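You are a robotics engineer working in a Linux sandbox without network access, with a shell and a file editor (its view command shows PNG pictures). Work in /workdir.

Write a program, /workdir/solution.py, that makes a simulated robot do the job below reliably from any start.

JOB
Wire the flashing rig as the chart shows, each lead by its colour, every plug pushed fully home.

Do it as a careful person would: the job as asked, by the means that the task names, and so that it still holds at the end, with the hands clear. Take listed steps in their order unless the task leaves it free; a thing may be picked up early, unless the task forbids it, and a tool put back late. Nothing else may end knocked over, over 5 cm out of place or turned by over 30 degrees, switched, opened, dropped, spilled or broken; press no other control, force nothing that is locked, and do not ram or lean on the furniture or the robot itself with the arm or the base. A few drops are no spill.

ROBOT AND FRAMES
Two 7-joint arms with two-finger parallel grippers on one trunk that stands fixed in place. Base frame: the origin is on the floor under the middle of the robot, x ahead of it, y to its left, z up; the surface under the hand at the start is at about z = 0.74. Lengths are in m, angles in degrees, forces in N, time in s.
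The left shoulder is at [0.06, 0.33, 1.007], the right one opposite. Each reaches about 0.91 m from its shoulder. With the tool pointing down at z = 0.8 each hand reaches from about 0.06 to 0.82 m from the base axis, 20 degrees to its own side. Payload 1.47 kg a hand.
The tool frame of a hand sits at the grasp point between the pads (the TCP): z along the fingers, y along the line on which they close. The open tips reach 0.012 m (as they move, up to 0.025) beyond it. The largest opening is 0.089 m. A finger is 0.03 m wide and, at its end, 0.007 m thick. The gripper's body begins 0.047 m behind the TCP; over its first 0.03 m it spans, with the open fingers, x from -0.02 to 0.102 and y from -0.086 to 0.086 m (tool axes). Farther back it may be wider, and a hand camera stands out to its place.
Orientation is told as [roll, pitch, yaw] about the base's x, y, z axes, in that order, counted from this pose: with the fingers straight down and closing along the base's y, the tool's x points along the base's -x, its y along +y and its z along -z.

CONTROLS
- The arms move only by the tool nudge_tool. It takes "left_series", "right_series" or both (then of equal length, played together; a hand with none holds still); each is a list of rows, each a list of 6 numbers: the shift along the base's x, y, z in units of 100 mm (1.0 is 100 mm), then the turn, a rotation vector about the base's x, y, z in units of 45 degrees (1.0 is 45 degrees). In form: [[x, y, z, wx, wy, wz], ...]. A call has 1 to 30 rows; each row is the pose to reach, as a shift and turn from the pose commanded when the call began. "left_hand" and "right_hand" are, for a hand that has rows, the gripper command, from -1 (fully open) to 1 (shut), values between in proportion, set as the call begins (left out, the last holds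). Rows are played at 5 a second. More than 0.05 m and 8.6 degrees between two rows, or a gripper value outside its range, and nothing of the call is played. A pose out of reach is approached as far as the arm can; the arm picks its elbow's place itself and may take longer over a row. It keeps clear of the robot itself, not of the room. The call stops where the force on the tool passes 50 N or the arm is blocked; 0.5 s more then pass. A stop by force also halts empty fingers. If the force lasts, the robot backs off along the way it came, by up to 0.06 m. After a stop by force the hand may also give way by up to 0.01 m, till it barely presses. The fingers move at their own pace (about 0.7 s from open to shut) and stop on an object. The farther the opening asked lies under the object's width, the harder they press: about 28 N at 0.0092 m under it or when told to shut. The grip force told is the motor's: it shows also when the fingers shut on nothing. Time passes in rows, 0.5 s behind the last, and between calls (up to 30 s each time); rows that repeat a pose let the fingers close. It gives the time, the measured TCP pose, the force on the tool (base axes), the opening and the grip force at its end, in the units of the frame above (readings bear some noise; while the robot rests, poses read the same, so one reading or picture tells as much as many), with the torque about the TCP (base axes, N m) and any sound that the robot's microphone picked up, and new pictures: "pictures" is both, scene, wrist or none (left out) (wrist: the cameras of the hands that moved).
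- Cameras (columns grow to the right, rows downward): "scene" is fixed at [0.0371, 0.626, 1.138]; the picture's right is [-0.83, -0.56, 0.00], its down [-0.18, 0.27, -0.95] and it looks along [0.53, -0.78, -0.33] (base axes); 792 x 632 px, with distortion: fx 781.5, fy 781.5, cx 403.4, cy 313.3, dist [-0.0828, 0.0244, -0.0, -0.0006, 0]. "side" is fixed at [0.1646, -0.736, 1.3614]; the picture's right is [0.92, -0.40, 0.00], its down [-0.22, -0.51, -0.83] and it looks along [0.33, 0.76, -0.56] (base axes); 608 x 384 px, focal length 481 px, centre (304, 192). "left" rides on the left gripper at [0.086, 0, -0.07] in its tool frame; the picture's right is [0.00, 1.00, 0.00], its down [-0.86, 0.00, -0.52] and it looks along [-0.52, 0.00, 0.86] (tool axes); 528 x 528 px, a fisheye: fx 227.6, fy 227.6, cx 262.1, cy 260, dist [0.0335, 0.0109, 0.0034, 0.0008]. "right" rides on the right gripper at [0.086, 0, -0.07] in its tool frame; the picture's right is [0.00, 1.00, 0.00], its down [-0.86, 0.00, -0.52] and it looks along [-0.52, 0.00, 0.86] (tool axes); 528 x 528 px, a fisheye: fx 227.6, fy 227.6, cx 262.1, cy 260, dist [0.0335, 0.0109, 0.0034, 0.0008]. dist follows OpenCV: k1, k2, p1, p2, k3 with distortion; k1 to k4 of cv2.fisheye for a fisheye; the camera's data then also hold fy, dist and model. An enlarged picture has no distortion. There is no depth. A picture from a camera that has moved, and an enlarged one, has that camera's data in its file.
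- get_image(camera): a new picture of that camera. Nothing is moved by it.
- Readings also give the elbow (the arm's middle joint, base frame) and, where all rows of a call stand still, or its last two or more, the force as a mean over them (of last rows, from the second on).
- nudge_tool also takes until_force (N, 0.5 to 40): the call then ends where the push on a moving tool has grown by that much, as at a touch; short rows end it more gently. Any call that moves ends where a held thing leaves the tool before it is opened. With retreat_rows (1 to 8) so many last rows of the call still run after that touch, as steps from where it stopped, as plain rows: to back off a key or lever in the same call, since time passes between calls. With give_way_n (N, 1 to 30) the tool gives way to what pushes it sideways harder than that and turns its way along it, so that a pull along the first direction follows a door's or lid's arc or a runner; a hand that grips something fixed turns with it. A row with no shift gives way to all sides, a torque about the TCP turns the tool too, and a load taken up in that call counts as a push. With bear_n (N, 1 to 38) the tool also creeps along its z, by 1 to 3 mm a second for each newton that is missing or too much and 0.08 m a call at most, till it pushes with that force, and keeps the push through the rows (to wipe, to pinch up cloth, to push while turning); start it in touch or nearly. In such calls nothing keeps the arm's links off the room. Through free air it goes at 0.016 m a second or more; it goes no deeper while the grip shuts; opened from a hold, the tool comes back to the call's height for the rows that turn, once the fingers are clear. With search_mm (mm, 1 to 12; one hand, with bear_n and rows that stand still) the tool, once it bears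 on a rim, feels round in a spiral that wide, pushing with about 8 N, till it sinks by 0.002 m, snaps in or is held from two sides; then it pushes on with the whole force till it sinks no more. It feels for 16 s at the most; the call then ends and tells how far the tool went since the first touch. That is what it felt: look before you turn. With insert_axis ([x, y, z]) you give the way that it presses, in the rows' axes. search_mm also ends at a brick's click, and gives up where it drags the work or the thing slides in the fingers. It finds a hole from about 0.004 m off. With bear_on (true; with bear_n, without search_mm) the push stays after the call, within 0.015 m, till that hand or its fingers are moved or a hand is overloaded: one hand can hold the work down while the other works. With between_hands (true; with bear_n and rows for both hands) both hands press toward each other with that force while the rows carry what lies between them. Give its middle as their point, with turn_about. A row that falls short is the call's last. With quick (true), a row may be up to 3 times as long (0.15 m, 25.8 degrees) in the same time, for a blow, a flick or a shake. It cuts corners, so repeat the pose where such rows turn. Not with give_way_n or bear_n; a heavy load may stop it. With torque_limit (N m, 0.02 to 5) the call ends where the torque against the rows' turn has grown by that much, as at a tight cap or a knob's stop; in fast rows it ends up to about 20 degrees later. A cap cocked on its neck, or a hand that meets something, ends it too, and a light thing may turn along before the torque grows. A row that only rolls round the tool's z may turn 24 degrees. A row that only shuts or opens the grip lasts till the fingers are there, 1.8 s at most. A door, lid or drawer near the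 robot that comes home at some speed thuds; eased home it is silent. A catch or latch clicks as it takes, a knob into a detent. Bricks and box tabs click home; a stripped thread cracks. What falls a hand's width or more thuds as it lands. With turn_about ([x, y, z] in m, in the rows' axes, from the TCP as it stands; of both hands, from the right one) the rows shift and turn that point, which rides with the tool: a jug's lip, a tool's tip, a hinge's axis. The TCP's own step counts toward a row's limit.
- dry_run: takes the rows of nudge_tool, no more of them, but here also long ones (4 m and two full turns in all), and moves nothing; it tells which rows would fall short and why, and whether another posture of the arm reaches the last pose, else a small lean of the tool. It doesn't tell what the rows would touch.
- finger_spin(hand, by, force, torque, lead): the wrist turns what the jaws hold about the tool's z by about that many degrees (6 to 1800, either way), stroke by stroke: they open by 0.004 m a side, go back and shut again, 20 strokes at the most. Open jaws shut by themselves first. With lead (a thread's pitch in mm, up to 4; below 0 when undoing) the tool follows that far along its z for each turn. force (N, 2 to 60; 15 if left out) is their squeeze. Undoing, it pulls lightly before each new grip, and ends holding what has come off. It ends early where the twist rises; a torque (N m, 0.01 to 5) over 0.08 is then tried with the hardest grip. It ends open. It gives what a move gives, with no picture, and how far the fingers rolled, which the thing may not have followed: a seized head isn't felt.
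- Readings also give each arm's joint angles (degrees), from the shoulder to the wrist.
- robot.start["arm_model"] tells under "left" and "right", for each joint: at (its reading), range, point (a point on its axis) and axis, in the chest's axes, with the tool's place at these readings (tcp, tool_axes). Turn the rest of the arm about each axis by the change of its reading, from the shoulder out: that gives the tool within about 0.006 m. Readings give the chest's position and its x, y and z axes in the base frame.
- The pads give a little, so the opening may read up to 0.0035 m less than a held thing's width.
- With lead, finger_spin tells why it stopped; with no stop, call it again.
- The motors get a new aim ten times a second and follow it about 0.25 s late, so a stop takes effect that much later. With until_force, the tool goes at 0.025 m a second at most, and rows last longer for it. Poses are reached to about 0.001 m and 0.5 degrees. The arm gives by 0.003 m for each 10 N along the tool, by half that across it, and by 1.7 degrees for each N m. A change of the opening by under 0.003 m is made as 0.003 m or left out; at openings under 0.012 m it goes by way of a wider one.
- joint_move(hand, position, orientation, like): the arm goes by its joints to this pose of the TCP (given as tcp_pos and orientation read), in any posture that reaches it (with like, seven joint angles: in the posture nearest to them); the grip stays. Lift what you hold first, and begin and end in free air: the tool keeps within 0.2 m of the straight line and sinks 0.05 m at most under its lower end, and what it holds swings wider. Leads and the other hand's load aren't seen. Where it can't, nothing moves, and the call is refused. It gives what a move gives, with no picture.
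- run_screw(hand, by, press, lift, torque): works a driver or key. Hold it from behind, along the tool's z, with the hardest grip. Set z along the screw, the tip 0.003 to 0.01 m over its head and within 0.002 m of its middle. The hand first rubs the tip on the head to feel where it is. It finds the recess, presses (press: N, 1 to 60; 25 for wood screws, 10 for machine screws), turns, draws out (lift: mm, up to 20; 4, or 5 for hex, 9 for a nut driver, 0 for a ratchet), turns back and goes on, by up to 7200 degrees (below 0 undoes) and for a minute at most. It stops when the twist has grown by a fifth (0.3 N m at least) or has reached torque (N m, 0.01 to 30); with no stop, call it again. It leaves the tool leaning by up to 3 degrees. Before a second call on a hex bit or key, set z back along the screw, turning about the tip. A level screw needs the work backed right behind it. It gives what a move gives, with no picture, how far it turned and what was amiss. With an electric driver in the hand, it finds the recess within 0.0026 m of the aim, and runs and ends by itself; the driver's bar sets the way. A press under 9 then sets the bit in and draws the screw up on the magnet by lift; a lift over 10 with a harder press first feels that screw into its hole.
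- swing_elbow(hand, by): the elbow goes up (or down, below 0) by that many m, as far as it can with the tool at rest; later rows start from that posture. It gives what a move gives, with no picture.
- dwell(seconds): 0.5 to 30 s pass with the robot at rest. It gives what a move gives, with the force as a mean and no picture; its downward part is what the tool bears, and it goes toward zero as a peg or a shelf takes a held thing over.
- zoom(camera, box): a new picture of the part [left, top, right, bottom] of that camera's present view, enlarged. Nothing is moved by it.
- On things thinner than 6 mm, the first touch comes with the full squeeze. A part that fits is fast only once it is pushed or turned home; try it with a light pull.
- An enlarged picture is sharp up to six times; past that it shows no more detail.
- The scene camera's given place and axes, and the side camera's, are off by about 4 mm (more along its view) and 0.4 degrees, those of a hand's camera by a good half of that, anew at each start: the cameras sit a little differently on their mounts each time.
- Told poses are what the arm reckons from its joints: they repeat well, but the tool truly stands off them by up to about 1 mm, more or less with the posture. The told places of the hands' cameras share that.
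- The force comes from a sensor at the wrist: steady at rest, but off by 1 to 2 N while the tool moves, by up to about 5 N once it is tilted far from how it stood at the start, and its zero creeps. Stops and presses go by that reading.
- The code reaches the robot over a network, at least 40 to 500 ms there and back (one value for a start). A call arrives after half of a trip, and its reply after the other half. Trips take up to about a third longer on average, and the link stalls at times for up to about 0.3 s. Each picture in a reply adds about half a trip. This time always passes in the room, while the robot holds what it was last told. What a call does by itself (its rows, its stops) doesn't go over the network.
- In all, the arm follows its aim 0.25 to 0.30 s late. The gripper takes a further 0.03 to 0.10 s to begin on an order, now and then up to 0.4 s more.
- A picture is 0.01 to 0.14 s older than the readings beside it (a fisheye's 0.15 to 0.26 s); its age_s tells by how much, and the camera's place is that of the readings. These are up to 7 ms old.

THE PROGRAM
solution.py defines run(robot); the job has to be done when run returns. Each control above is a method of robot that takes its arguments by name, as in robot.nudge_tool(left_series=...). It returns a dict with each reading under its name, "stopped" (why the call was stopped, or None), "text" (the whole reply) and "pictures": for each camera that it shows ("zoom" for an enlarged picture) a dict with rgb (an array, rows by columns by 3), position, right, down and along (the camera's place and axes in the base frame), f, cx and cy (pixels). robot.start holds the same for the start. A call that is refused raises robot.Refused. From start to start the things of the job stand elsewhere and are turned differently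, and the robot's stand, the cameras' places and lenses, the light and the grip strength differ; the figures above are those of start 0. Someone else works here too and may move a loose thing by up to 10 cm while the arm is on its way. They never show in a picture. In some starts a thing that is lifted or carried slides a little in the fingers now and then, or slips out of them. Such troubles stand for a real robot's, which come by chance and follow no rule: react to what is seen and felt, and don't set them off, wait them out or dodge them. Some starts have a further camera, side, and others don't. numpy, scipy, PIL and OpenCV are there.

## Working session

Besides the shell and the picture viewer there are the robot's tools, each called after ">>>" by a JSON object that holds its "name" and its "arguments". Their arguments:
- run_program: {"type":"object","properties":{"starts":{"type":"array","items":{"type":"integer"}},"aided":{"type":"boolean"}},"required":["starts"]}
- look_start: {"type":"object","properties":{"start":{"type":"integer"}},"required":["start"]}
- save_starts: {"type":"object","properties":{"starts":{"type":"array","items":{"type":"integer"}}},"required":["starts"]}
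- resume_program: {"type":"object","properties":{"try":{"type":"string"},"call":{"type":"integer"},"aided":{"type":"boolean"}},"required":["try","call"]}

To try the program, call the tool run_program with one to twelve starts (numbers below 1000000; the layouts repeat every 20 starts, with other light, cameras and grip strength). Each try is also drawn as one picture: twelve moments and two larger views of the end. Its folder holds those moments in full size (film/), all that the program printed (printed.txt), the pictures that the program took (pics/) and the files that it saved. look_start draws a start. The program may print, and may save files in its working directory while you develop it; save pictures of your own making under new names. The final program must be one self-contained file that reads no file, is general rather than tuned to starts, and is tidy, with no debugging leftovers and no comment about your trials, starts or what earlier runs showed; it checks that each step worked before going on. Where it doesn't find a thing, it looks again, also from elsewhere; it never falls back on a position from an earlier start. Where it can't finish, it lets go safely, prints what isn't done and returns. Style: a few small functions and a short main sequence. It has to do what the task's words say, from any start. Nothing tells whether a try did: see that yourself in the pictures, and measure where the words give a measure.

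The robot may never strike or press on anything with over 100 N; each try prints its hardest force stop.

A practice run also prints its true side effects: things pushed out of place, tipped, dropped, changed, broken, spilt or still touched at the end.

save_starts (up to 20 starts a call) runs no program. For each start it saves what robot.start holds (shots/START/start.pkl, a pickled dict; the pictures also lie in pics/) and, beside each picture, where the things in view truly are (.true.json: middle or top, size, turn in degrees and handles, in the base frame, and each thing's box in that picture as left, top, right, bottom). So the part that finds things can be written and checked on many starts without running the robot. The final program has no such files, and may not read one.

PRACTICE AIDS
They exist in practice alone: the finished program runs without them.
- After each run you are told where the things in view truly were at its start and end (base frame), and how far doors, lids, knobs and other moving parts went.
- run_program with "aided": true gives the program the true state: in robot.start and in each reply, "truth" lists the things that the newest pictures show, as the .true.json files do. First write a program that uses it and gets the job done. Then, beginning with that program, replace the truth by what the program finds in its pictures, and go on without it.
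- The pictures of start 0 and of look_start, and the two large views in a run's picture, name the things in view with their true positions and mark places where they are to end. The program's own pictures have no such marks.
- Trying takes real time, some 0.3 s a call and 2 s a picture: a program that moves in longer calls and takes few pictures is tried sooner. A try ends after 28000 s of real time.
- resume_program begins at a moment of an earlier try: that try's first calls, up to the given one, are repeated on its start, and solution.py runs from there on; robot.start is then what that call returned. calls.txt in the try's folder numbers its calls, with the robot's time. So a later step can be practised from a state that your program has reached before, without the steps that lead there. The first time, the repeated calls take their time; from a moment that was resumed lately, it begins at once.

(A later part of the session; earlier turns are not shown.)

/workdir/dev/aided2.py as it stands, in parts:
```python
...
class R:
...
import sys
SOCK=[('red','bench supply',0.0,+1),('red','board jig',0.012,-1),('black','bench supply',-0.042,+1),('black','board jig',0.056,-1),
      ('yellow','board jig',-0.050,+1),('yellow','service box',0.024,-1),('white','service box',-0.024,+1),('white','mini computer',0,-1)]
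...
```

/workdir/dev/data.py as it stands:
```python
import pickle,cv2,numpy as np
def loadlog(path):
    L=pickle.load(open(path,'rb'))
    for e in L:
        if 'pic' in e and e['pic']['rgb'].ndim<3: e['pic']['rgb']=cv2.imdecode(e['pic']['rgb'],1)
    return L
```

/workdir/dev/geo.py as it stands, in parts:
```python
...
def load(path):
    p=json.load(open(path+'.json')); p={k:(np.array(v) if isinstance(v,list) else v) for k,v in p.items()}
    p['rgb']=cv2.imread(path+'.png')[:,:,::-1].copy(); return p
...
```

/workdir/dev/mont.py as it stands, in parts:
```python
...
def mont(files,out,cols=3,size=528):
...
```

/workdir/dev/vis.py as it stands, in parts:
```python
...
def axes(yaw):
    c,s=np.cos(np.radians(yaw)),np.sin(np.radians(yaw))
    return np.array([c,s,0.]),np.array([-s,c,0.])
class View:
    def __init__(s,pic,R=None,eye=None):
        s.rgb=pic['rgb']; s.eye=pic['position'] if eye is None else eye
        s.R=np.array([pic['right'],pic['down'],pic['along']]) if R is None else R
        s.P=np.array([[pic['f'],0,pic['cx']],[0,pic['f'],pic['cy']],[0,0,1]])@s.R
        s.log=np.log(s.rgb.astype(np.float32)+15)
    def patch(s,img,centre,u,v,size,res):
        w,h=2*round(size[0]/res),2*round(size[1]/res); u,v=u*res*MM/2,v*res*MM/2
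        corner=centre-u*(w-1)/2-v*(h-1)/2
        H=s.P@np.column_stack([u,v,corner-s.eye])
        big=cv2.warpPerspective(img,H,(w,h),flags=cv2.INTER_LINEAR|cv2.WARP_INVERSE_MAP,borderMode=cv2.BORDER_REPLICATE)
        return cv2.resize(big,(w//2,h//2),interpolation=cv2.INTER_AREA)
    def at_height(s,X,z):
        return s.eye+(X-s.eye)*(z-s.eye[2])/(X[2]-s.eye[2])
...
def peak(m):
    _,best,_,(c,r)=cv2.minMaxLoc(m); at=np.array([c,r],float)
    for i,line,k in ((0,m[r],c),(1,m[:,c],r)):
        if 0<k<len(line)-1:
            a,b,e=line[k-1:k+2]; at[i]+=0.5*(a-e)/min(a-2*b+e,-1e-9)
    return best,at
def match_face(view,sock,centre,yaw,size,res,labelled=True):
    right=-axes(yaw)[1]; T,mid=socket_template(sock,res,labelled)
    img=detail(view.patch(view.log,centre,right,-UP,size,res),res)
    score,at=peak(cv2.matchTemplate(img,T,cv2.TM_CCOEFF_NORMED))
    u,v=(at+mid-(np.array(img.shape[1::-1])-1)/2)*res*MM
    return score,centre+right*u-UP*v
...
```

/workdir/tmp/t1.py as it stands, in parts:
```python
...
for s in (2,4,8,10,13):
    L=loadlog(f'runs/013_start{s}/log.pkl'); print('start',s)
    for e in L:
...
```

View /workdir/tmp/m.png

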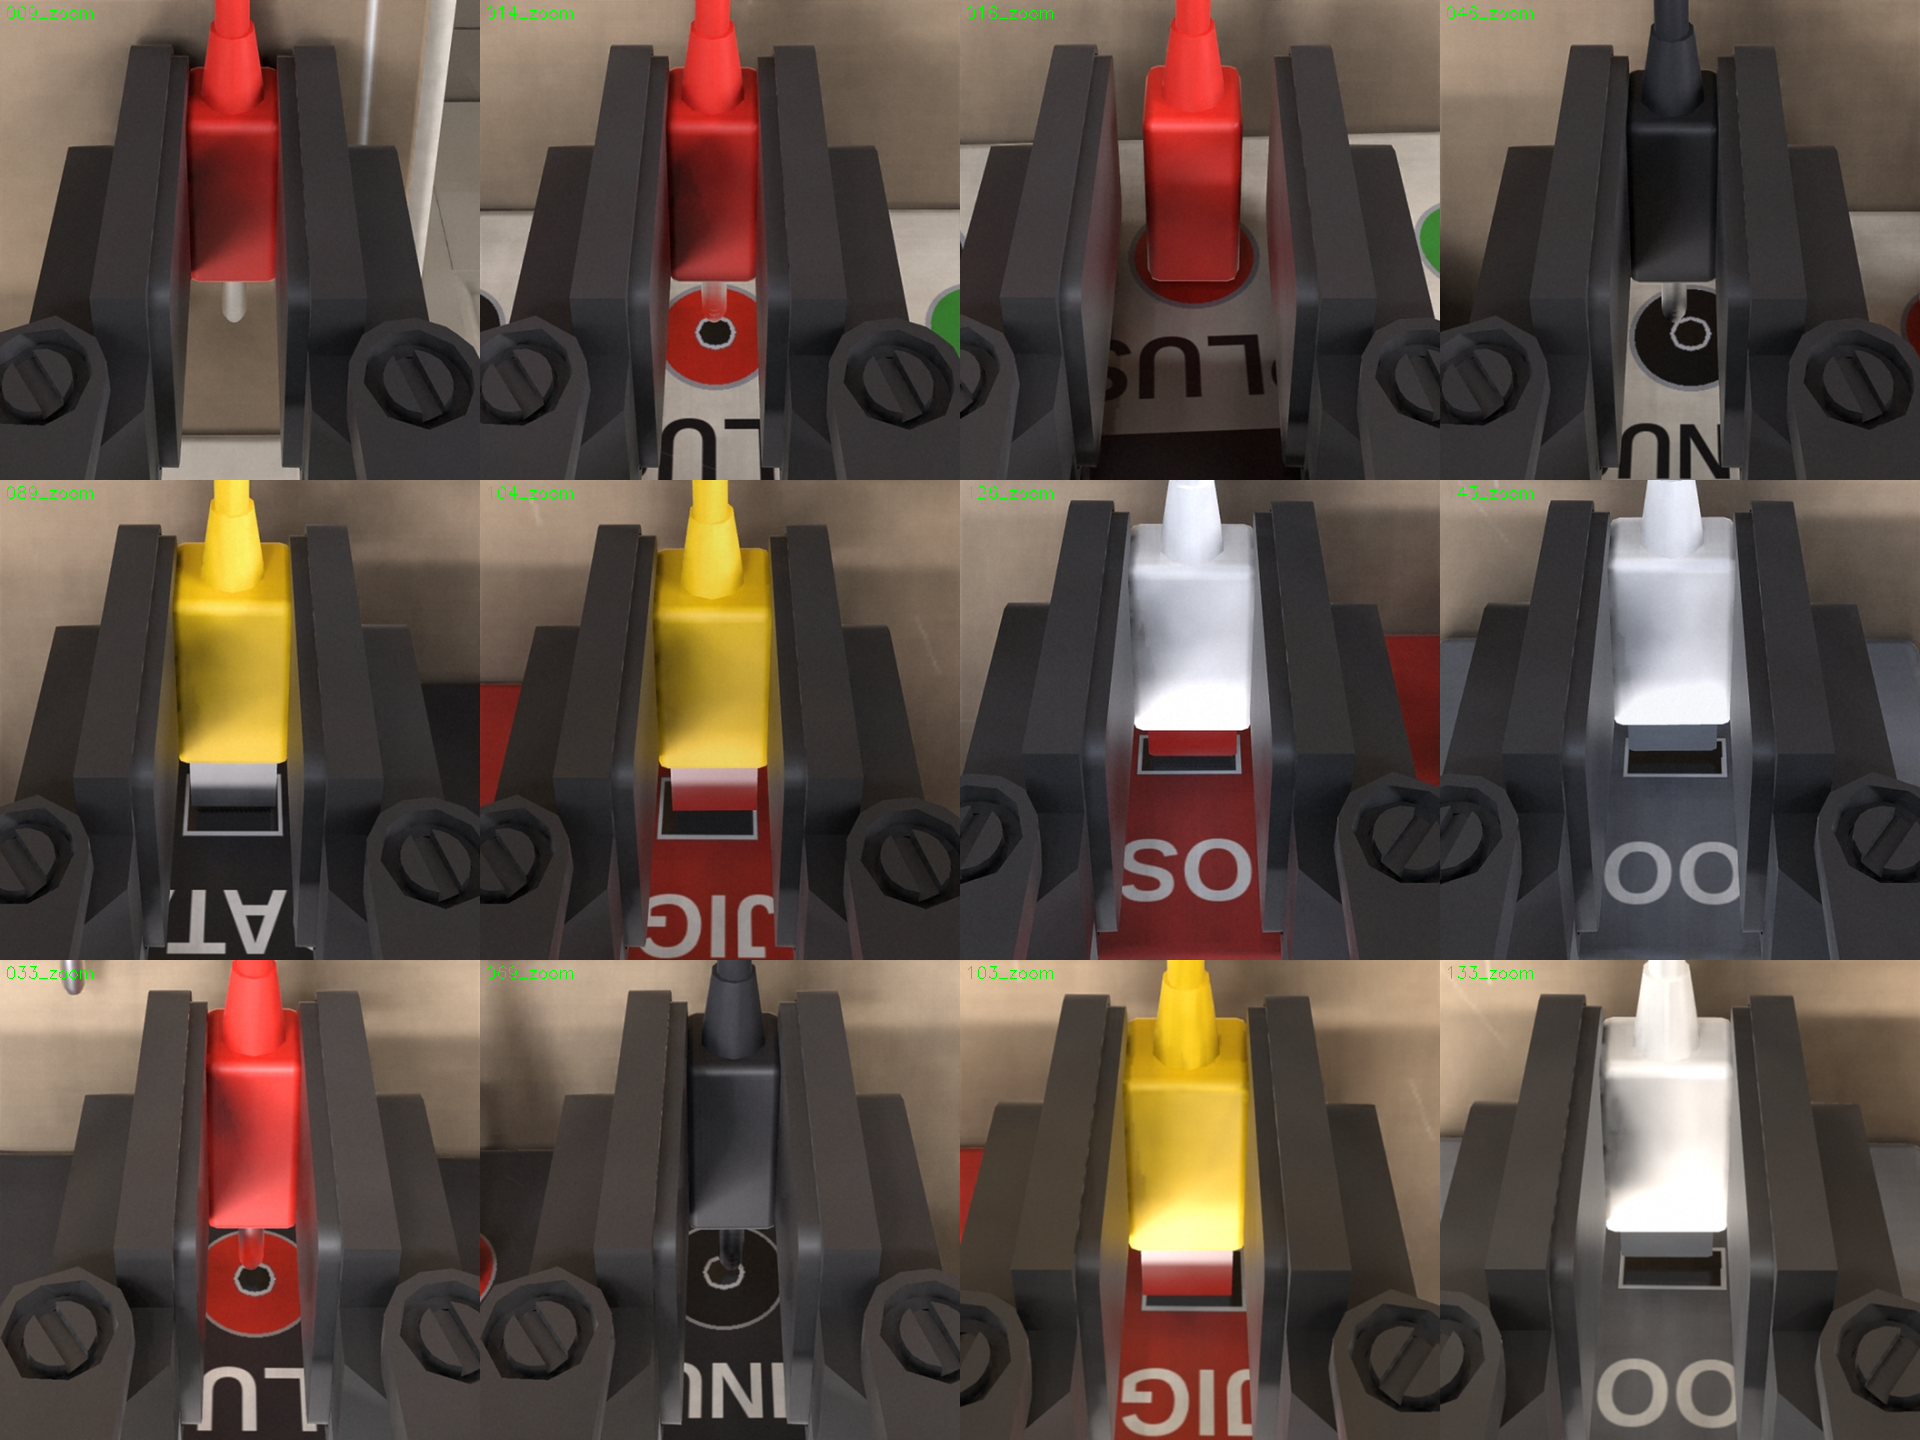

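```bash
cd /workdir; cat > tmp/t3.py <<'E'
import sys,time,pickle; sys.path.insert(0,'dev')
from data import *; from vis import *
np.set_printoptions(precision=2,suppress=True,linewidth=150)
def tool(ori): return Rotation.from_euler('xyz',ori,degrees=True).as_matrix()
def corrected(e,c):
    p=e['pic']; Q=tool(e['ori']); R=np.array([p['right'],p['down'],p['along']])
    return View(p,R@Rotation.from_rotvec(Q@c[3:6]).as_matrix().T,p['position']+Q@c[:3])
def calib(es,pts,X0):
    def res(q):
        out=[]
        for e,P in zip(es,pts):
            Q=tool(e['ori']); eye=e['pic']['position']; d=P-eye; d=Rotation.from_rotvec(Q@q[3:6]).apply(d/np.linalg.norm(d))
            out+=list(np.cross(d,q[6:]-eye-Q@q[:3])/0.0002)
        return np.r_[out,q[:3]/0.0025,q[3:6]/np.radians(0.25)]
    r=least_squares(res,np.r_[np.zeros(6),X0],x_scale=0.001)
    return r.x,np.abs(r.fun[:-6]).max()*0.2
def deskew(v,X,yaw):
    ys=yaw+np.arange(-8,8.1,1); sc=[]
    for a in ys:
        im=v.patch(v.log,X-UP*0.003,-axes(a)[1],-UP,(44,56),0.3); g=np.diff(im,axis=0).mean(1); sc.append((g**2).sum())
    s,at=peak(np.float32([sc])); return np.interp(at[0],range(len(ys)),ys)
CAL={}
for s in (2,4,8,10,13):
    L=loadlog(f'runs/013_start{s}/log.pkl'); print('start',s)
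    for h in ('left','right'):
        es=[e for e in L if e['tag'].startswith('cal') and e['hand']==h]; n=es[0]['tag'].split()[1]; X0=es[0]['X']; pts=[]
        for e in es:
            v=View(e['pic']); sc,X=match_face(v,SOCKETS[n],X0,0,(70,80),0.8); sc,X=match_face(v,SOCKETS[n],X,0,(30,30),0.2,False); pts.append(X)
        q,err=calib(es,pts,X0); print(h,'dpos',q[:3]*1000,'drot',np.degrees(q[3:6]),'X',(q[6:]-X0)*1000,'maxres',round(err,2))
        idx=[0,2,3,4,6]; q2,err=calib([es[i] for i in idx],[pts[i] for i in idx],X0); print('      5 views',q2[:3]*1000,np.degrees(q2[3:6]),'X',(q2[6:]-X0)*1000,round(err,2))
        CAL[s,h]=q
        for e in L:
            if e['hand']==h and e['tag'].startswith('sock'):
                n=e['tag'].split()[1]; v=corrected(e,q); sc,X=match_face(v,SOCKETS[n],e['X'],0,(70,80),0.8); X=v.at_height(X,q[8]); yaw=deskew(v,X,0)
                s2,X=match_face(v,SOCKETS[n],X,yaw,(30,30),0.2,False); X=v.at_height(X,q[8])
                print('    ',n,round(sc,2),round(s2,2),(X-e['X'])*1000,'yaw',round(yaw,2),e['known']['board jig'][0]['yaw']+90)
pickle.dump(CAL,open('tmp/cal.pkl','wb'))
E
python3 tmp/t3.py
```

```text
start 2
left dpos [ 1.59  2.47 -0.93] drot [0.04 0.03 0.02] X [-0.99  0.12  0.07] maxres 0.16
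      5 views [ 1.26  2.52 -0.26] [ 0.04 -0.05 -0.01] X [-0.91  0.09  0.62] 0.18
     sP 0.86 0.85 [-1.51  0.12  0.07] yaw -0.02 0.0
     sM 0.8 0.85 [-1.25  2.05  0.07] yaw -0.1 0.0
     jM 0.78 0.83 [-1.05 -0.88  0.07] yaw -0.09 0.0
     jP 0.87 0.86 [-1.21  1.09  0.07] yaw -0.01 0.0
right dpos [-0.51  0.77  3.72] drot [ 0.31 -0.18  0.23] X [-1.09 -0.95  1.49] maxres 0.38
      5 views [0.3  1.05 3.46] [ 0.31 -0.03  0.04] X [-1.37 -1.13  1.66] 0.36
     jD 0.79 0.78 [-1.08 -0.79  1.49] yaw -0.47 0.0
     bJ 0.87 0.84 [-1.32 -0.8   1.49] yaw -0.39 0.0
     bH 0.92 0.95 [-1.49 -1.05  1.49] yaw -0.42 0.0
     cT 0.93 0.98 [-1.6  -0.79  1.49] yaw -0.35 0.0
start 4
left dpos [0.39 1.31 0.23] drot [0.06 0.1  0.05] X [-0.19  0.3  -2.17] maxres 0.24
      5 views [-0.22  1.26 -0.36] [0.08 0.01 0.04] X [ 0.06  0.33 -3.18] 0.1
     sP 0.8 0.81 [-0.48  0.21 -2.17] yaw -1.22 -1.0
     sM 0.78 0.79 [-0.78  2.26 -2.17] yaw -1.18 -1.0
     jM 0.74 0.73 [-0.57 -0.71 -2.17] yaw -1.21 -1.0
     jP 0.84 0.77 [-0.78  1.34 -2.17] yaw -1.13 -1.0
right dpos [1.07 1.44 0.67] drot [-0.07 -0.12 -0.01] X [-1.02  0.21 -0.69] maxres 0.11
      5 views [1.41 1.36 0.2 ] [-0.08 -0.05  0.06] X [-1.11  0.26 -1.01] 0.1
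     jD 0.81 0.84 [-1.12  0.08 -0.69] yaw -1.19 -1.0
     bJ 0.81 0.84 [-0.31  0.47 -0.69] yaw -1.37 -1.0
     bH 0.87 0.91 [-0.42  0.54 -0.69] yaw -1.15 -1.0
     cT 0.84 0.92 [-0.52  0.67 -0.69] yaw -1.31 -1.0
start 8
left dpos [ 3.43  2.12 -2.32] drot [ 0.13 -0.11  0.  ] X [-0.37 -2.02  1.04] maxres 0.23
      5 views [ 3.5   1.97 -0.91] [ 0.15 -0.13  0.06] X [-0.49 -1.96  2.64] 0.17
     sP 0.84 0.81 [-0.64 -2.1   1.04] yaw 0.28 0.0
     sM 0.82 0.83 [-0.26 -0.23  1.04] yaw 0.18 0.0
     jM 0.79 0.85 [-0.61 -3.43  1.04] yaw 0.16 0.0
     jP 0.86 0.85 [-0.46 -1.02  1.04] yaw 0.2 0.0
right dpos [-1.22 -0.55 -1.29] drot [-0.35 -0.14  0.05] X [ 0.54 -1.68  0.17] maxres 0.27
      5 views [-0.25 -0.63 -1.06] [-0.33  0.04  0.05] X [ 0.18 -1.65  0.91] 0.22
     jD 0.81 0.87 [ 0.41 -1.79  0.17] yaw 0.75 0.0
     bJ 0.81 0.9 [ 0.44 -1.99  0.17] yaw 0.56 0.0
     bH 0.92 0.95 [ 0.82 -2.14  0.17] yaw 0.74 0.0
     cT 0.89 0.98 [ 0.56 -2.25  0.17] yaw 0.68 0.0
start 10
left dpos [-0.57 -2.14 -2.5 ] drot [ 0.01  0.02 -0.08] X [-2.09 -1.6   0.18] maxres 0.24
      5 views [-0.42 -2.3  -2.42] [0.02 0.04 0.  ] X [-2.13 -1.51  0.34] 0.11
     sP 0.86 0.86 [-1.87 -1.64  0.18] yaw 0.15 0.0
     sM 0.82 0.85 [-2.45  0.31  0.18] yaw 0.13 0.0
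     jM 0.83 0.86 [-2.11 -2.12  0.18] yaw 0.15 0.0
     jP 0.9 0.86 [-2.45 -0.36  0.18] yaw 0.06 0.0
right dpos [ 2.21  1.75 -4.18] drot [-0.12  0.14 -0.01] X [ 0.37 -0.48 -0.77] maxres 0.16
      5 views [ 1.43  1.7  -3.7 ] [-0.13 -0.02  0.04] X [ 0.62 -0.44 -0.64] 0.24
     jD 0.78 0.84 [ 0.61 -0.36 -0.77] yaw 0.19 0.0
     bJ 0.82 0.88 [-0.17 -0.44 -0.77] yaw 0.14 0.0
     bH 0.87 0.95 [ 0.01 -0.17 -0.77] yaw 0.22 0.0
     cT 0.88 0.97 [-0.41  0.31 -0.77] yaw 0.15 0.0
start 13
left dpos [-0.12 -0.24  2.44] drot [-0.08  0.03 -0.24] X [ 0.43 -0.16  0.12] maxres 0.16
      5 views [-0.41 -0.48  2.  ] [-0.09 -0.01 -0.03] X [ 0.56  0.02 -0.53] 0.16
     sP 0.78 0.82 [ 0.43 -0.13  0.12] yaw -0.06 0.0
     sM 0.76 0.8 [0.38 1.75 0.12] yaw -0.1 0.0
     jM 0.73 0.73 [ 0.26 -1.42  0.12] yaw -0.18 0.0
     jP 0.81 0.77 [0.07 0.38 0.12] yaw -0.04 0.0
right dpos [-1.09  1.33  0.89] drot [ 0.13 -0.05 -0.01] X [ 0.34  0.22 -0.36] maxres 0.08
      5 views [-0.76  1.32  0.36] [ 0.14  0.03 -0.01] X [ 0.26  0.22 -0.76] 0.08
     jD 0.73 0.76 [ 0.01  0.33 -0.36] yaw -0.01 0.0
     bJ 0.78 0.86 [ 0.35  0.25 -0.36] yaw -0.08 0.0
     bH 0.87 0.95 [ 0.43  0.41 -0.36] yaw 0.03 0.0
     cT 0.9 0.97 [ 0.97  0.11 -0.36] yaw -0.04 0.0
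```

```bash
cd /workdir; cat > tmp/t2.py <<'E'
import sys; sys.path.insert(0,'dev')
from data import *; from mont import mont
ims=[]
for s in (4,8,10,13):
    L=loadlog(f'runs/013_start{s}/log.pkl')
    ims+=[e['pic']['rgb'][:,:,::-1] for e in L if e['tag'].startswith('plug') or e['tag']=='lead black']
mont(ims,'tmp/m.png',5,380)
E
python3 tmp/t2.py
```

```text
(no output)
```

View /workdir/tmp/m.png

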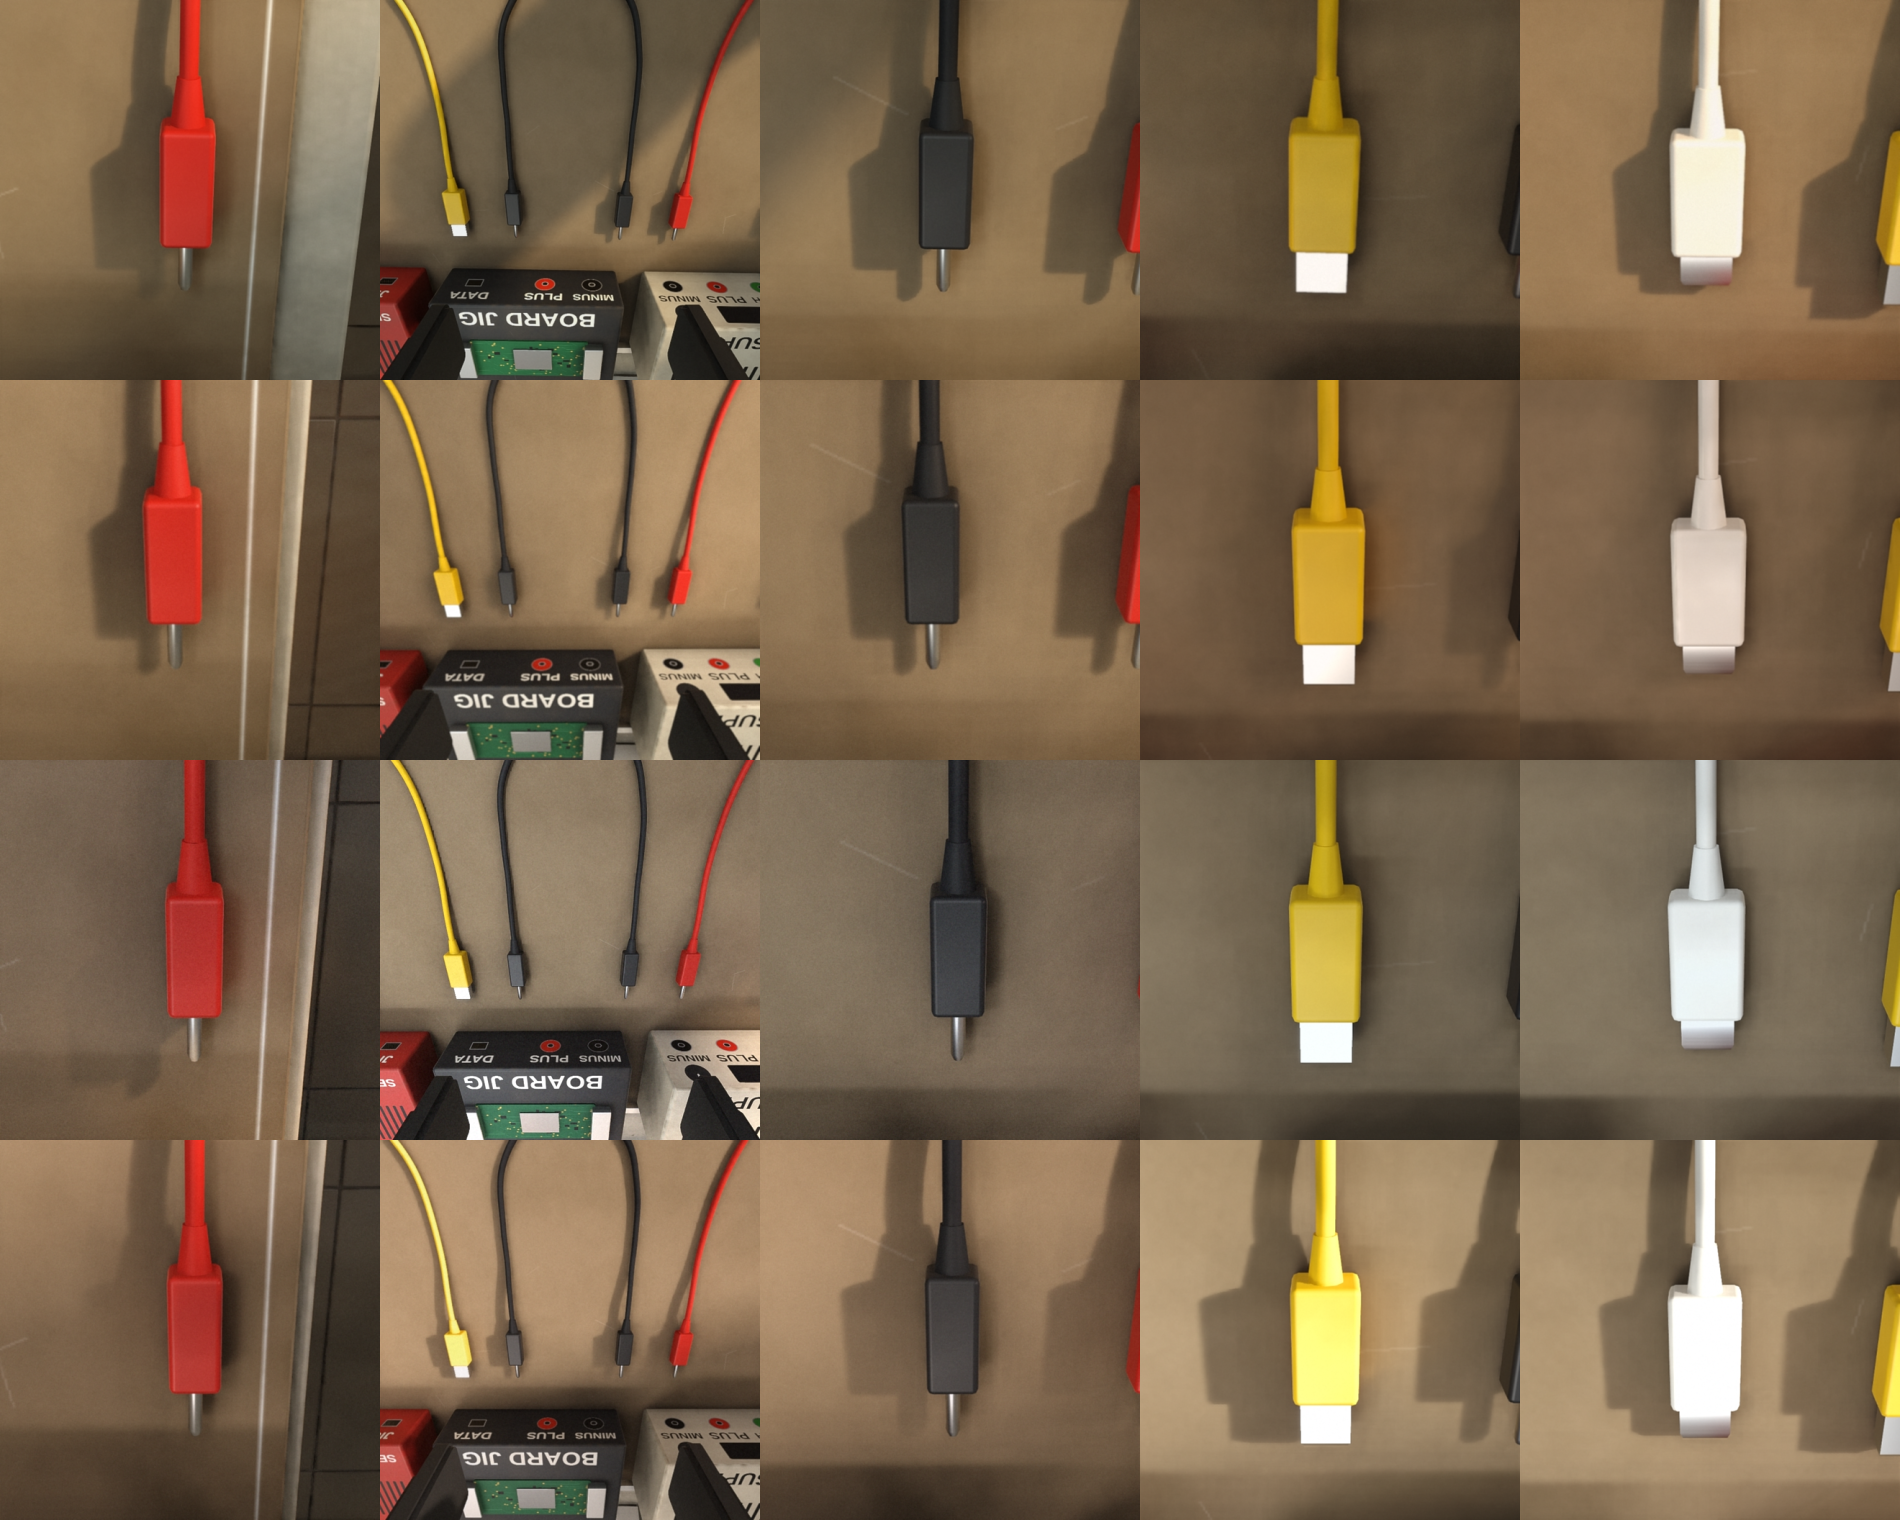

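```bash
cd /workdir; cat > tmp/t4.py <<'E'
import sys,time,pickle; sys.path.insert(0,'dev')
from data import *; from vis import *; from mont import mont
np.set_printoptions(precision=2,suppress=True,linewidth=150)
exec(open('tmp/t3.py').read().split("CAL={}")[0].split("np.set_printoptions(precision=2,suppress=True,linewidth=150)")[1])
CAL=pickle.load(open('tmp/cal.pkl','rb')); acc={}
for s in (2,4,8,10,13):
    L=loadlog(f'runs/013_start{s}/log.pkl')
    for e in L:
        if e['tag'].startswith('sock'):
            q=CAL[s,e['hand']]; n=e['tag'].split()[1]; v=corrected(e,q); sc,X=match_face(v,SOCKETS[n],e['X'],0,(70,80),0.8); X=v.at_height(X,q[8]); yaw=deskew(v,X,0)
            s2,X=match_face(v,SOCKETS[n],X,yaw,(30,30),0.2,False); X=v.at_height(X,q[8])
            acc.setdefault(n,[]).append(v.patch(v.log,X,-axes(yaw)[1],-UP,(48,60),0.1))
ims=[]
for n,a in acc.items():
    m=np.mean(a,0); im=(np.exp(m)-15).clip(0,255).astype(np.uint8); ims.append(im[:,:,::-1]); g=m.sum(2)
    lab=g[50:190]; bg=np.median(lab[:, 60:420][[0,-1]]); d=np.abs(lab-bg); mk=d>0.5*np.percentile(d,97)
    mk[:,:50]=0; mk[:,430:]=0; mk[:15]=0
    ys,xs=np.nonzero(mk); print(n,'label w',(xs.max()-xs.min()+1)/10,'cx',(xs.max()+xs.min()+1)/20-24,'h',(ys.max()-ys.min()+1)/10,'up',30-(50+(ys.max()+ys.min()+1)/2)/10,'fill',mk[ys.min():ys.max(),xs.min():xs.max()].mean().round(2),'face',im[420:440,200:280].mean((0,1)),'ink',im[50:190][d>np.percentile(d,95)].mean(0))
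    for nm,line,c in (('row',g[295:305].mean(0),240),('col',g[:,235:245].mean(1),300)):
        dd=np.diff(line); pk=[i for i in range(c-105,c+105) if abs(dd[i])>0.12 and abs(dd[i])>=np.abs(dd[i-2:i+3]).max()]
        print('   ',nm,[(round((i+1-c)/10,1),int(np.sign(dd[i]))) for i in pk])
    print('    centre',im[295:305,235:245].mean((0,1)),'ring',im[295:305,290:300].mean((0,1)),'max',im[295:305,240:340].mean(0).max(0))
mont(ims,'tmp/m.png',4,480); pickle.dump(acc,open('tmp/acc.pkl','wb'))
E
python3 tmp/t4.py
```

```text
sP label w 31.2 cx 0.0 h 8.6 up 17.8 fill 0.42 face [138.35 123.47 102.13] ink [19.53 14.53 10.53]
    row [(-9.1, -1), (-8.2, -1), (-3.1, 1), (-2.2, -1), (2.2, 1), (3.0, -1), (8.1, 1), (9.0, 1)]
    col [(-9.3, -1), (-8.4, -1), (-2.9, 1), (-2.0, -1), (2.2, 1), (3.0, -1), (7.8, 1), (8.7, 1)]
    centre [20.25 14.68  8.99] ring [127.59  22.75  10.8 ] max [133.9 117.9  97.9]
sM label w 33.5 cx -0.05000000000000071 h 7.6 up 17.8 fill 0.47 face [132.32 117.35  97.09] ink [19.98 14.49 10.36]
    row [(-9.0, -1), (-8.1, -1), (-3.1, 1), (-2.2, -1), (2.2, 1), (3.0, -1), (8.1, 1), (9.0, 1)]
    col [(-9.3, -1), (-8.4, -1), (-2.9, 1), (-1.9, -1), (2.2, 1), (3.1, -1), (7.8, 1), (8.7, 1)]
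    centre [23.27 17.11 10.33] ring [17.45 12.78  9.19] max [129.3 114.4  96.5]
jM label w 33.8 cx 0.0 h 7.7 up 17.65 fill 0.54 face [34.96 31.38 29.23] ink [183.88 168.26 147.04]
    row [(-9.2, 1), (-8.5, -1), (-3.1, 1), (-2.2, -1), (2.3, 1), (3.0, -1), (8.4, 1), (9.1, -1)]
    col [(-9.2, 1), (-8.5, -1), (-2.8, 1), (-1.9, -1), (2.3, 1), (3.2, -1), (8.3, 1), (9.0, -1)]
    centre [34.58 26.32 17.44] ring [23.66 18.93 14.26] max [125.4 118.9 111.9]
jP label w 31.4 cx 0.0 h 8.7 up 17.75 fill 0.46 face [36.34 32.47 29.98] ink [199.63 184.36 161.08]
    row [(-9.1, 1), (-8.4, -1), (-3.1, 1), (-2.2, -1), (2.2, 1), (2.9, -1), (8.4, 1), (9.0, -1)]
    col [(-9.2, 1), (-8.6, -1), (-2.8, 1), (-1.8, -1), (2.3, 1), (3.2, -1), (8.3, 1), (9.0, -1)]
    centre [35.75 27.79 18.13] ring [160.38  32.47  16.66] max [169.2 132.5 120.5]
jD label w 32.2 cx 0.0 h 8.8 up 17.9 fill 0.49 face [35.13 32.04 29.98] ink [194.49 178.59 156.66]
    row [(-7.2, 1), (-6.4, -1), (6.4, 1), (7.1, -1)]
    col [(-5.3, 1), (-4.4, -1), (4.4, 1), (5.3, -1)]
    centre [35.08 27.14 18.24] ring [35.2  27.2  18.09] max [149.3 141.5 131.8]
bJ label w 18.9 cx -0.6499999999999986 h 8.8 up 17.9 fill 0.49 face [119.62  28.17  20.14] ink [164.73 148.75 129.97]
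    row [(-7.2, 1), (-6.4, -1), (6.4, 1), (7.1, -1)]
    col [(-5.3, 1), (-4.4, -1), (4.4, 1), (5.3, -1)]
    centre [29.67 22.56 14.82] ring [30.53 22.99 14.93] max [132.8 121.8 113.3]
bH label w 33.1 cx -0.14999999999999858 h 8.8 up 17.9 fill 0.47 face [118.63  26.65  18.65] ink [175.27 158.39 139.29]
    row [(-7.4, 1), (-6.5, -1), (6.5, 1), (7.3, -1)]
    col [(-3.5, 1), (-2.7, -1), (2.7, 1), (3.5, -1)]
    centre [27.95 21.1  13.41] ring [28.31 21.62 13.73] max [123.9 111.7 102.9]
cT label w 33.4 cx -0.3000000000000007 h 8.8 up 17.9 fill 0.42 face [70.6  66.05 61.29] ink [158.21 145.21 126.76]
    row [(-7.3, 1), (-6.5, -1), (6.5, 1), (7.2, -1)]
    col [(-3.4, 1), (-2.8, -1), (2.7, 1), (3.4, -1)]
    centre [26.93 20.11 12.57] ring [26.54 19.96 12.59] max [110.4 103.4  94.4]
```

View /workdir/tmp/m.png

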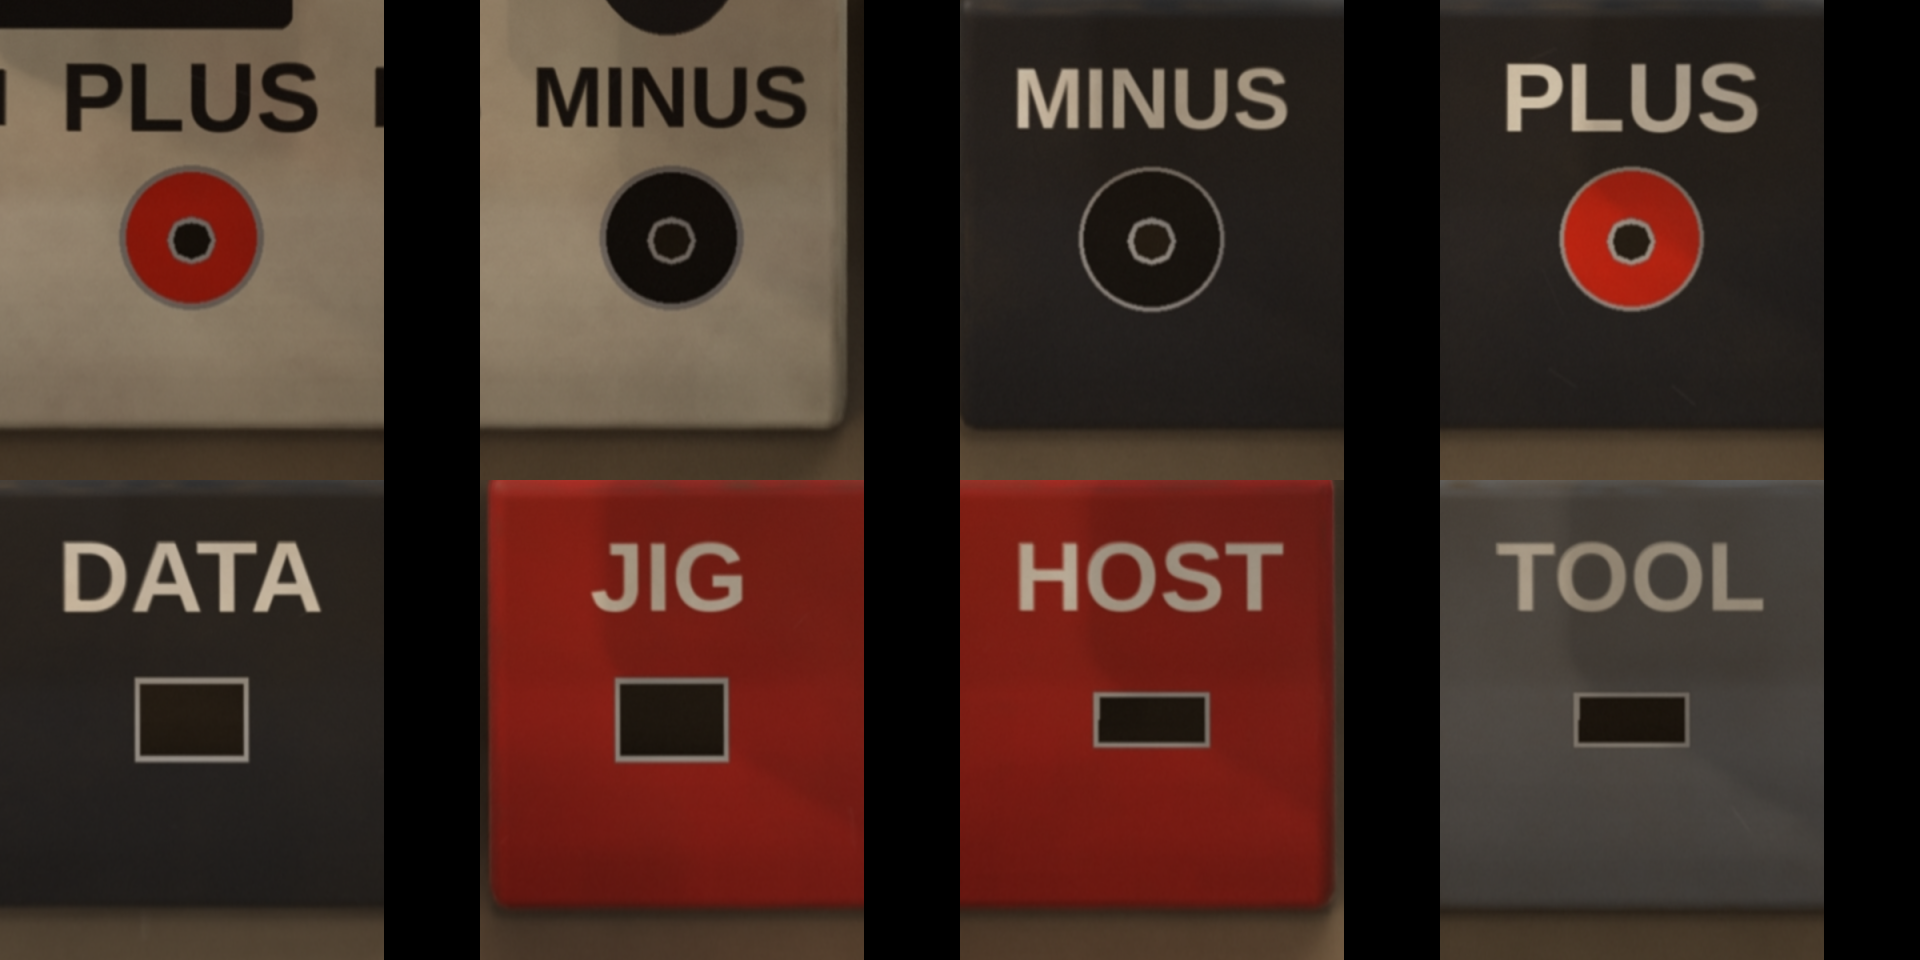

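```bash
cd /workdir; cat runs/008_start9/pics/014_zoom.json; echo; head -c 1500 runs/008_start9/log.txt; grep -h "until\|touch" -r runs/01[12]_start0/*.txt | head -8 | cut -c1-400; python3 - <<'E'
import pickle
s=pickle.load(open('/workdir/shots/3/start.pkl','rb')); print(s.keys()); print({k:v for k,v in s['pictures']['left'].items() if k!='rgb'})
for i in range(20):
    s=pickle.load(open(f'/workdir/shots/{i}/start.pkl','rb')); print(i,s['left_tcp_pos'],s['right_tcp_pos'],s['chest position'],round(s['pictures']['left']['f']),round(s['pictures']['right']['f']), s['pictures']['left']['rgb'].shape)
E
```

```text
{"position": [0.322, 0.3295, 0.8624], "right": [-0.0018, 1.0, 0.0068], "down": [0.8574, -0.0019, 0.5147], "along": [0.5147, 0.0067, -0.8574], "f": 1077.5, "cx": 264.4, "cy": -71.3, "age_s": 0.166}
PLUG left red [0.38, 0.381, 0.752] -90.0 90 [0.746, 0.758]
down           t=11.7 p=[375.6 380.6 772. ] o=[-0.1, 0.1, -0.4] F=[0.2, -0.2, -0.6] M=[0.03, 0.03, 0.0] w=0.0205 g=0.1 stop=None []
shut           t=13.5 p=[375.6 380.5 772.1] o=[-0.1, 0.1, -0.4] F=[0.3, -0.6, -0.2] M=[0.07, 0.03, 0.0] w=0.0122 g=27.8 stop=None []
lift           t=15.6 p=[374.5 381.5 804.8] o=[-0.1, 0.0, 0.1] F=[0.2, -0.1, -1.0] M=[0.01, 0.04, 0.0] w=0.0122 g=27.5 stop=None []
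carry          t=17.4 p=[399.4 329.9 805.5] o=[-0.1, 0.0, 0.1] F=[0.3, 0.2, -0.1] M=[-0.02, 0.05, 0.0] w=0.0122 g=28.1 stop=None []
pre            t=18.9 p=[407.8 329.7 792.1] o=[0.4, 0.2, 0.1] F=[0.0, 0.4, 0.0] M=[-0.05, 0.0, 0.0] w=0.0122 g=28.4 stop=None []
search         t=31.6 p=[425.5 329.5 792.8] o=[2.7, 1.6, 0.2] F=[-0.1, 0.3, -0.4] M=[0.0, -0.03, 0.0] w=0.0122 g=27.7 stop=stopped in row 2 (left hand): it sank and bears again, or is held from two sides; the commanded pose is now the measured one ['the left tool went since the first touch: [0.006, -0.0005, 0.0005]', 'heard: snap', 'stopped in row 2 (left hand): it sank and bears again, or is held from two sides; the commanded pose is now the measured one']
RESULT red snap True need 0 depth 0.5
open           t=33.5 p=[425.5 329.5 792.8] o=[2.7, 1.6, 0.2] F=[-0.2, 0.4, -0.3] M=[-0.05, -0.04, 0.0] w=0.0198 g=0.0 stop=None []
AFTER [([0.429, 0.33, 0.772], -90.0, 89), ([0.38, 0.288, 0.752], -82.0, 90)] [0.442 0.33  0.772]
PLUG left red [0.38, 0.288, 0.752] -82.0 90 [0.746, 0.dict_keys(['stopped', 'text', 'time_s', 'left_tcp_pos', 'left_orientation', 'left_force', 'left_wrist_torque', 'left_grip_width', 'left_gripper_force', 'left_joint angles', 'left_elbow', 'right_tcp_pos', 'right_orientation', 'right_force', 'right_wrist_torque', 'right_grip_width', 'right_gripper_force', 'right_joint angles', 'right_elbow', 'chest position', 'chest axes', 'pictures', 'arm_model'])
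{'position': array([0.4828, 0.3082, 1.0894]), 'right': array([-2.7e-03,  1.0e+00,  5.0e-04]), 'down': array([0.8547, 0.002 , 0.5192]), 'along': array([ 0.5192,  0.0019, -0.8547]), 'f': 227.6, 'cx': 262.1, 'cy': 260.0, 'fy': 227.6, 'dist': array([0.0335, 0.0109, 0.0034, 0.0008]), 'model': 'fisheye', 'age_s': 0.193}
0 [0.4568, 0.0749, 1.019] [0.41, -0.214, 1.0591] [0.0, -0.0001, 1.0072] 228 228 (528, 528, 3)
1 [0.4463, 0.1217, 1.0294] [0.3598, -0.1531, 1.0906] [0.0002, -0.0, 1.0072] 228 228 (528, 528, 3)
2 [0.4396, 0.1446, 1.0465] [0.3553, -0.1647, 1.0912] [0.0001, 0.0001, 1.0069] 228 228 (528, 528, 3)
3 [0.5682, 0.3084, 1.0194] [0.3677, -0.1348, 1.1084] [-0.0, 0.0001, 1.007] 228 228 (528, 528, 3)
4 [0.3828, 0.0821, 1.1037] [0.3775, -0.2669, 1.0757] [-0.0, 0.0002, 1.007] 228 228 (528, 528, 3)
5 [0.5515, 0.3434, 1.0079] [0.3673, -0.1363, 1.1024] [0.0001, -0.0, 1.007] 228 228 (528, 528, 3)
6 [0.4086, 0.2174, 1.0501] [0.4439, -0.1298, 1.0259] [-0.0003, -0.0, 1.0069] 228 228 (528, 528, 3)
7 [0.4127, 0.2088, 1.0587] [0.4333, -0.1651, 1.054] [0.0001, -0.0001, 1.007] 228 228 (528, 528, 3)
8 [0.3564, 0.1621, 1.1147] [0.4746, -0.1276, 1.0231] [-0.0001, -0.0001, 1.0072] 228 228 (528, 528, 3)
9 [0.3943, 0.3605, 1.0459] [0.4627, 0.0009, 1.0636] [-0.0, -0.0001, 1.0069] 228 228 (528, 528, 3)
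10 [0.3821, 0.2601, 1.109] [0.458, -0.0697, 1.0254] [0.0001, 0.0002, 1.007] 228 228 (528, 528, 3)
11 [0.3898, 0.308, 1.0566] [0.4453, -0.1244, 1.0371] [0.0001, 0.0, 1.0071] 228 228 (528, 528, 3)
12 [0.3869, 0.2537, 1.0685] [0.4473, -0.1197, 1.0392] [0.0, -0.0001, 1.0072] 228 228 (528, 528, 3)
13 [0.4139, 0.4891, 1.0182] [0.4616, -0.0403, 1.0296] [0.0001, -0.0002, 1.0072] 228 228 (528, 528, 3)
14 [0.3762, 0.1082, 1.08] [0.3936, -0.2431, 1.1142] [-0.0001, -0.0, 1.0069] 228 228 (528, 528, 3)
15 [0.3616, 0.1498, 1.0883] [0.4051, -0.224, 1.0662] [-0.0001, 0.0001, 1.0071] 228 228 (528, 528, 3)
16 [0.4182, 0.2635, 1.0182] [0.4268, -0.1789, 1.0311] [0.0001, -0.0002, 1.0069] 228 228 (528, 528, 3)
17 [0.399, 0.235, 1.0769] [0.3829, -0.0819, 1.0919] [-0.0, 0.0002, 1.0069] 228 228 (528, 528, 3)
18 [0.4, 0.3533, 1.0565] [0.4507, -0.1056, 1.0128] [-0.0, -0.0, 1.0069] 228 228 (528, 528, 3)
19 [0.4193, 0.1947, 1.0636] [0.3954, -0.2399, 1.0654] [0.0001, -0.0002, 1.007] 228 228 (528, 528, 3)
```

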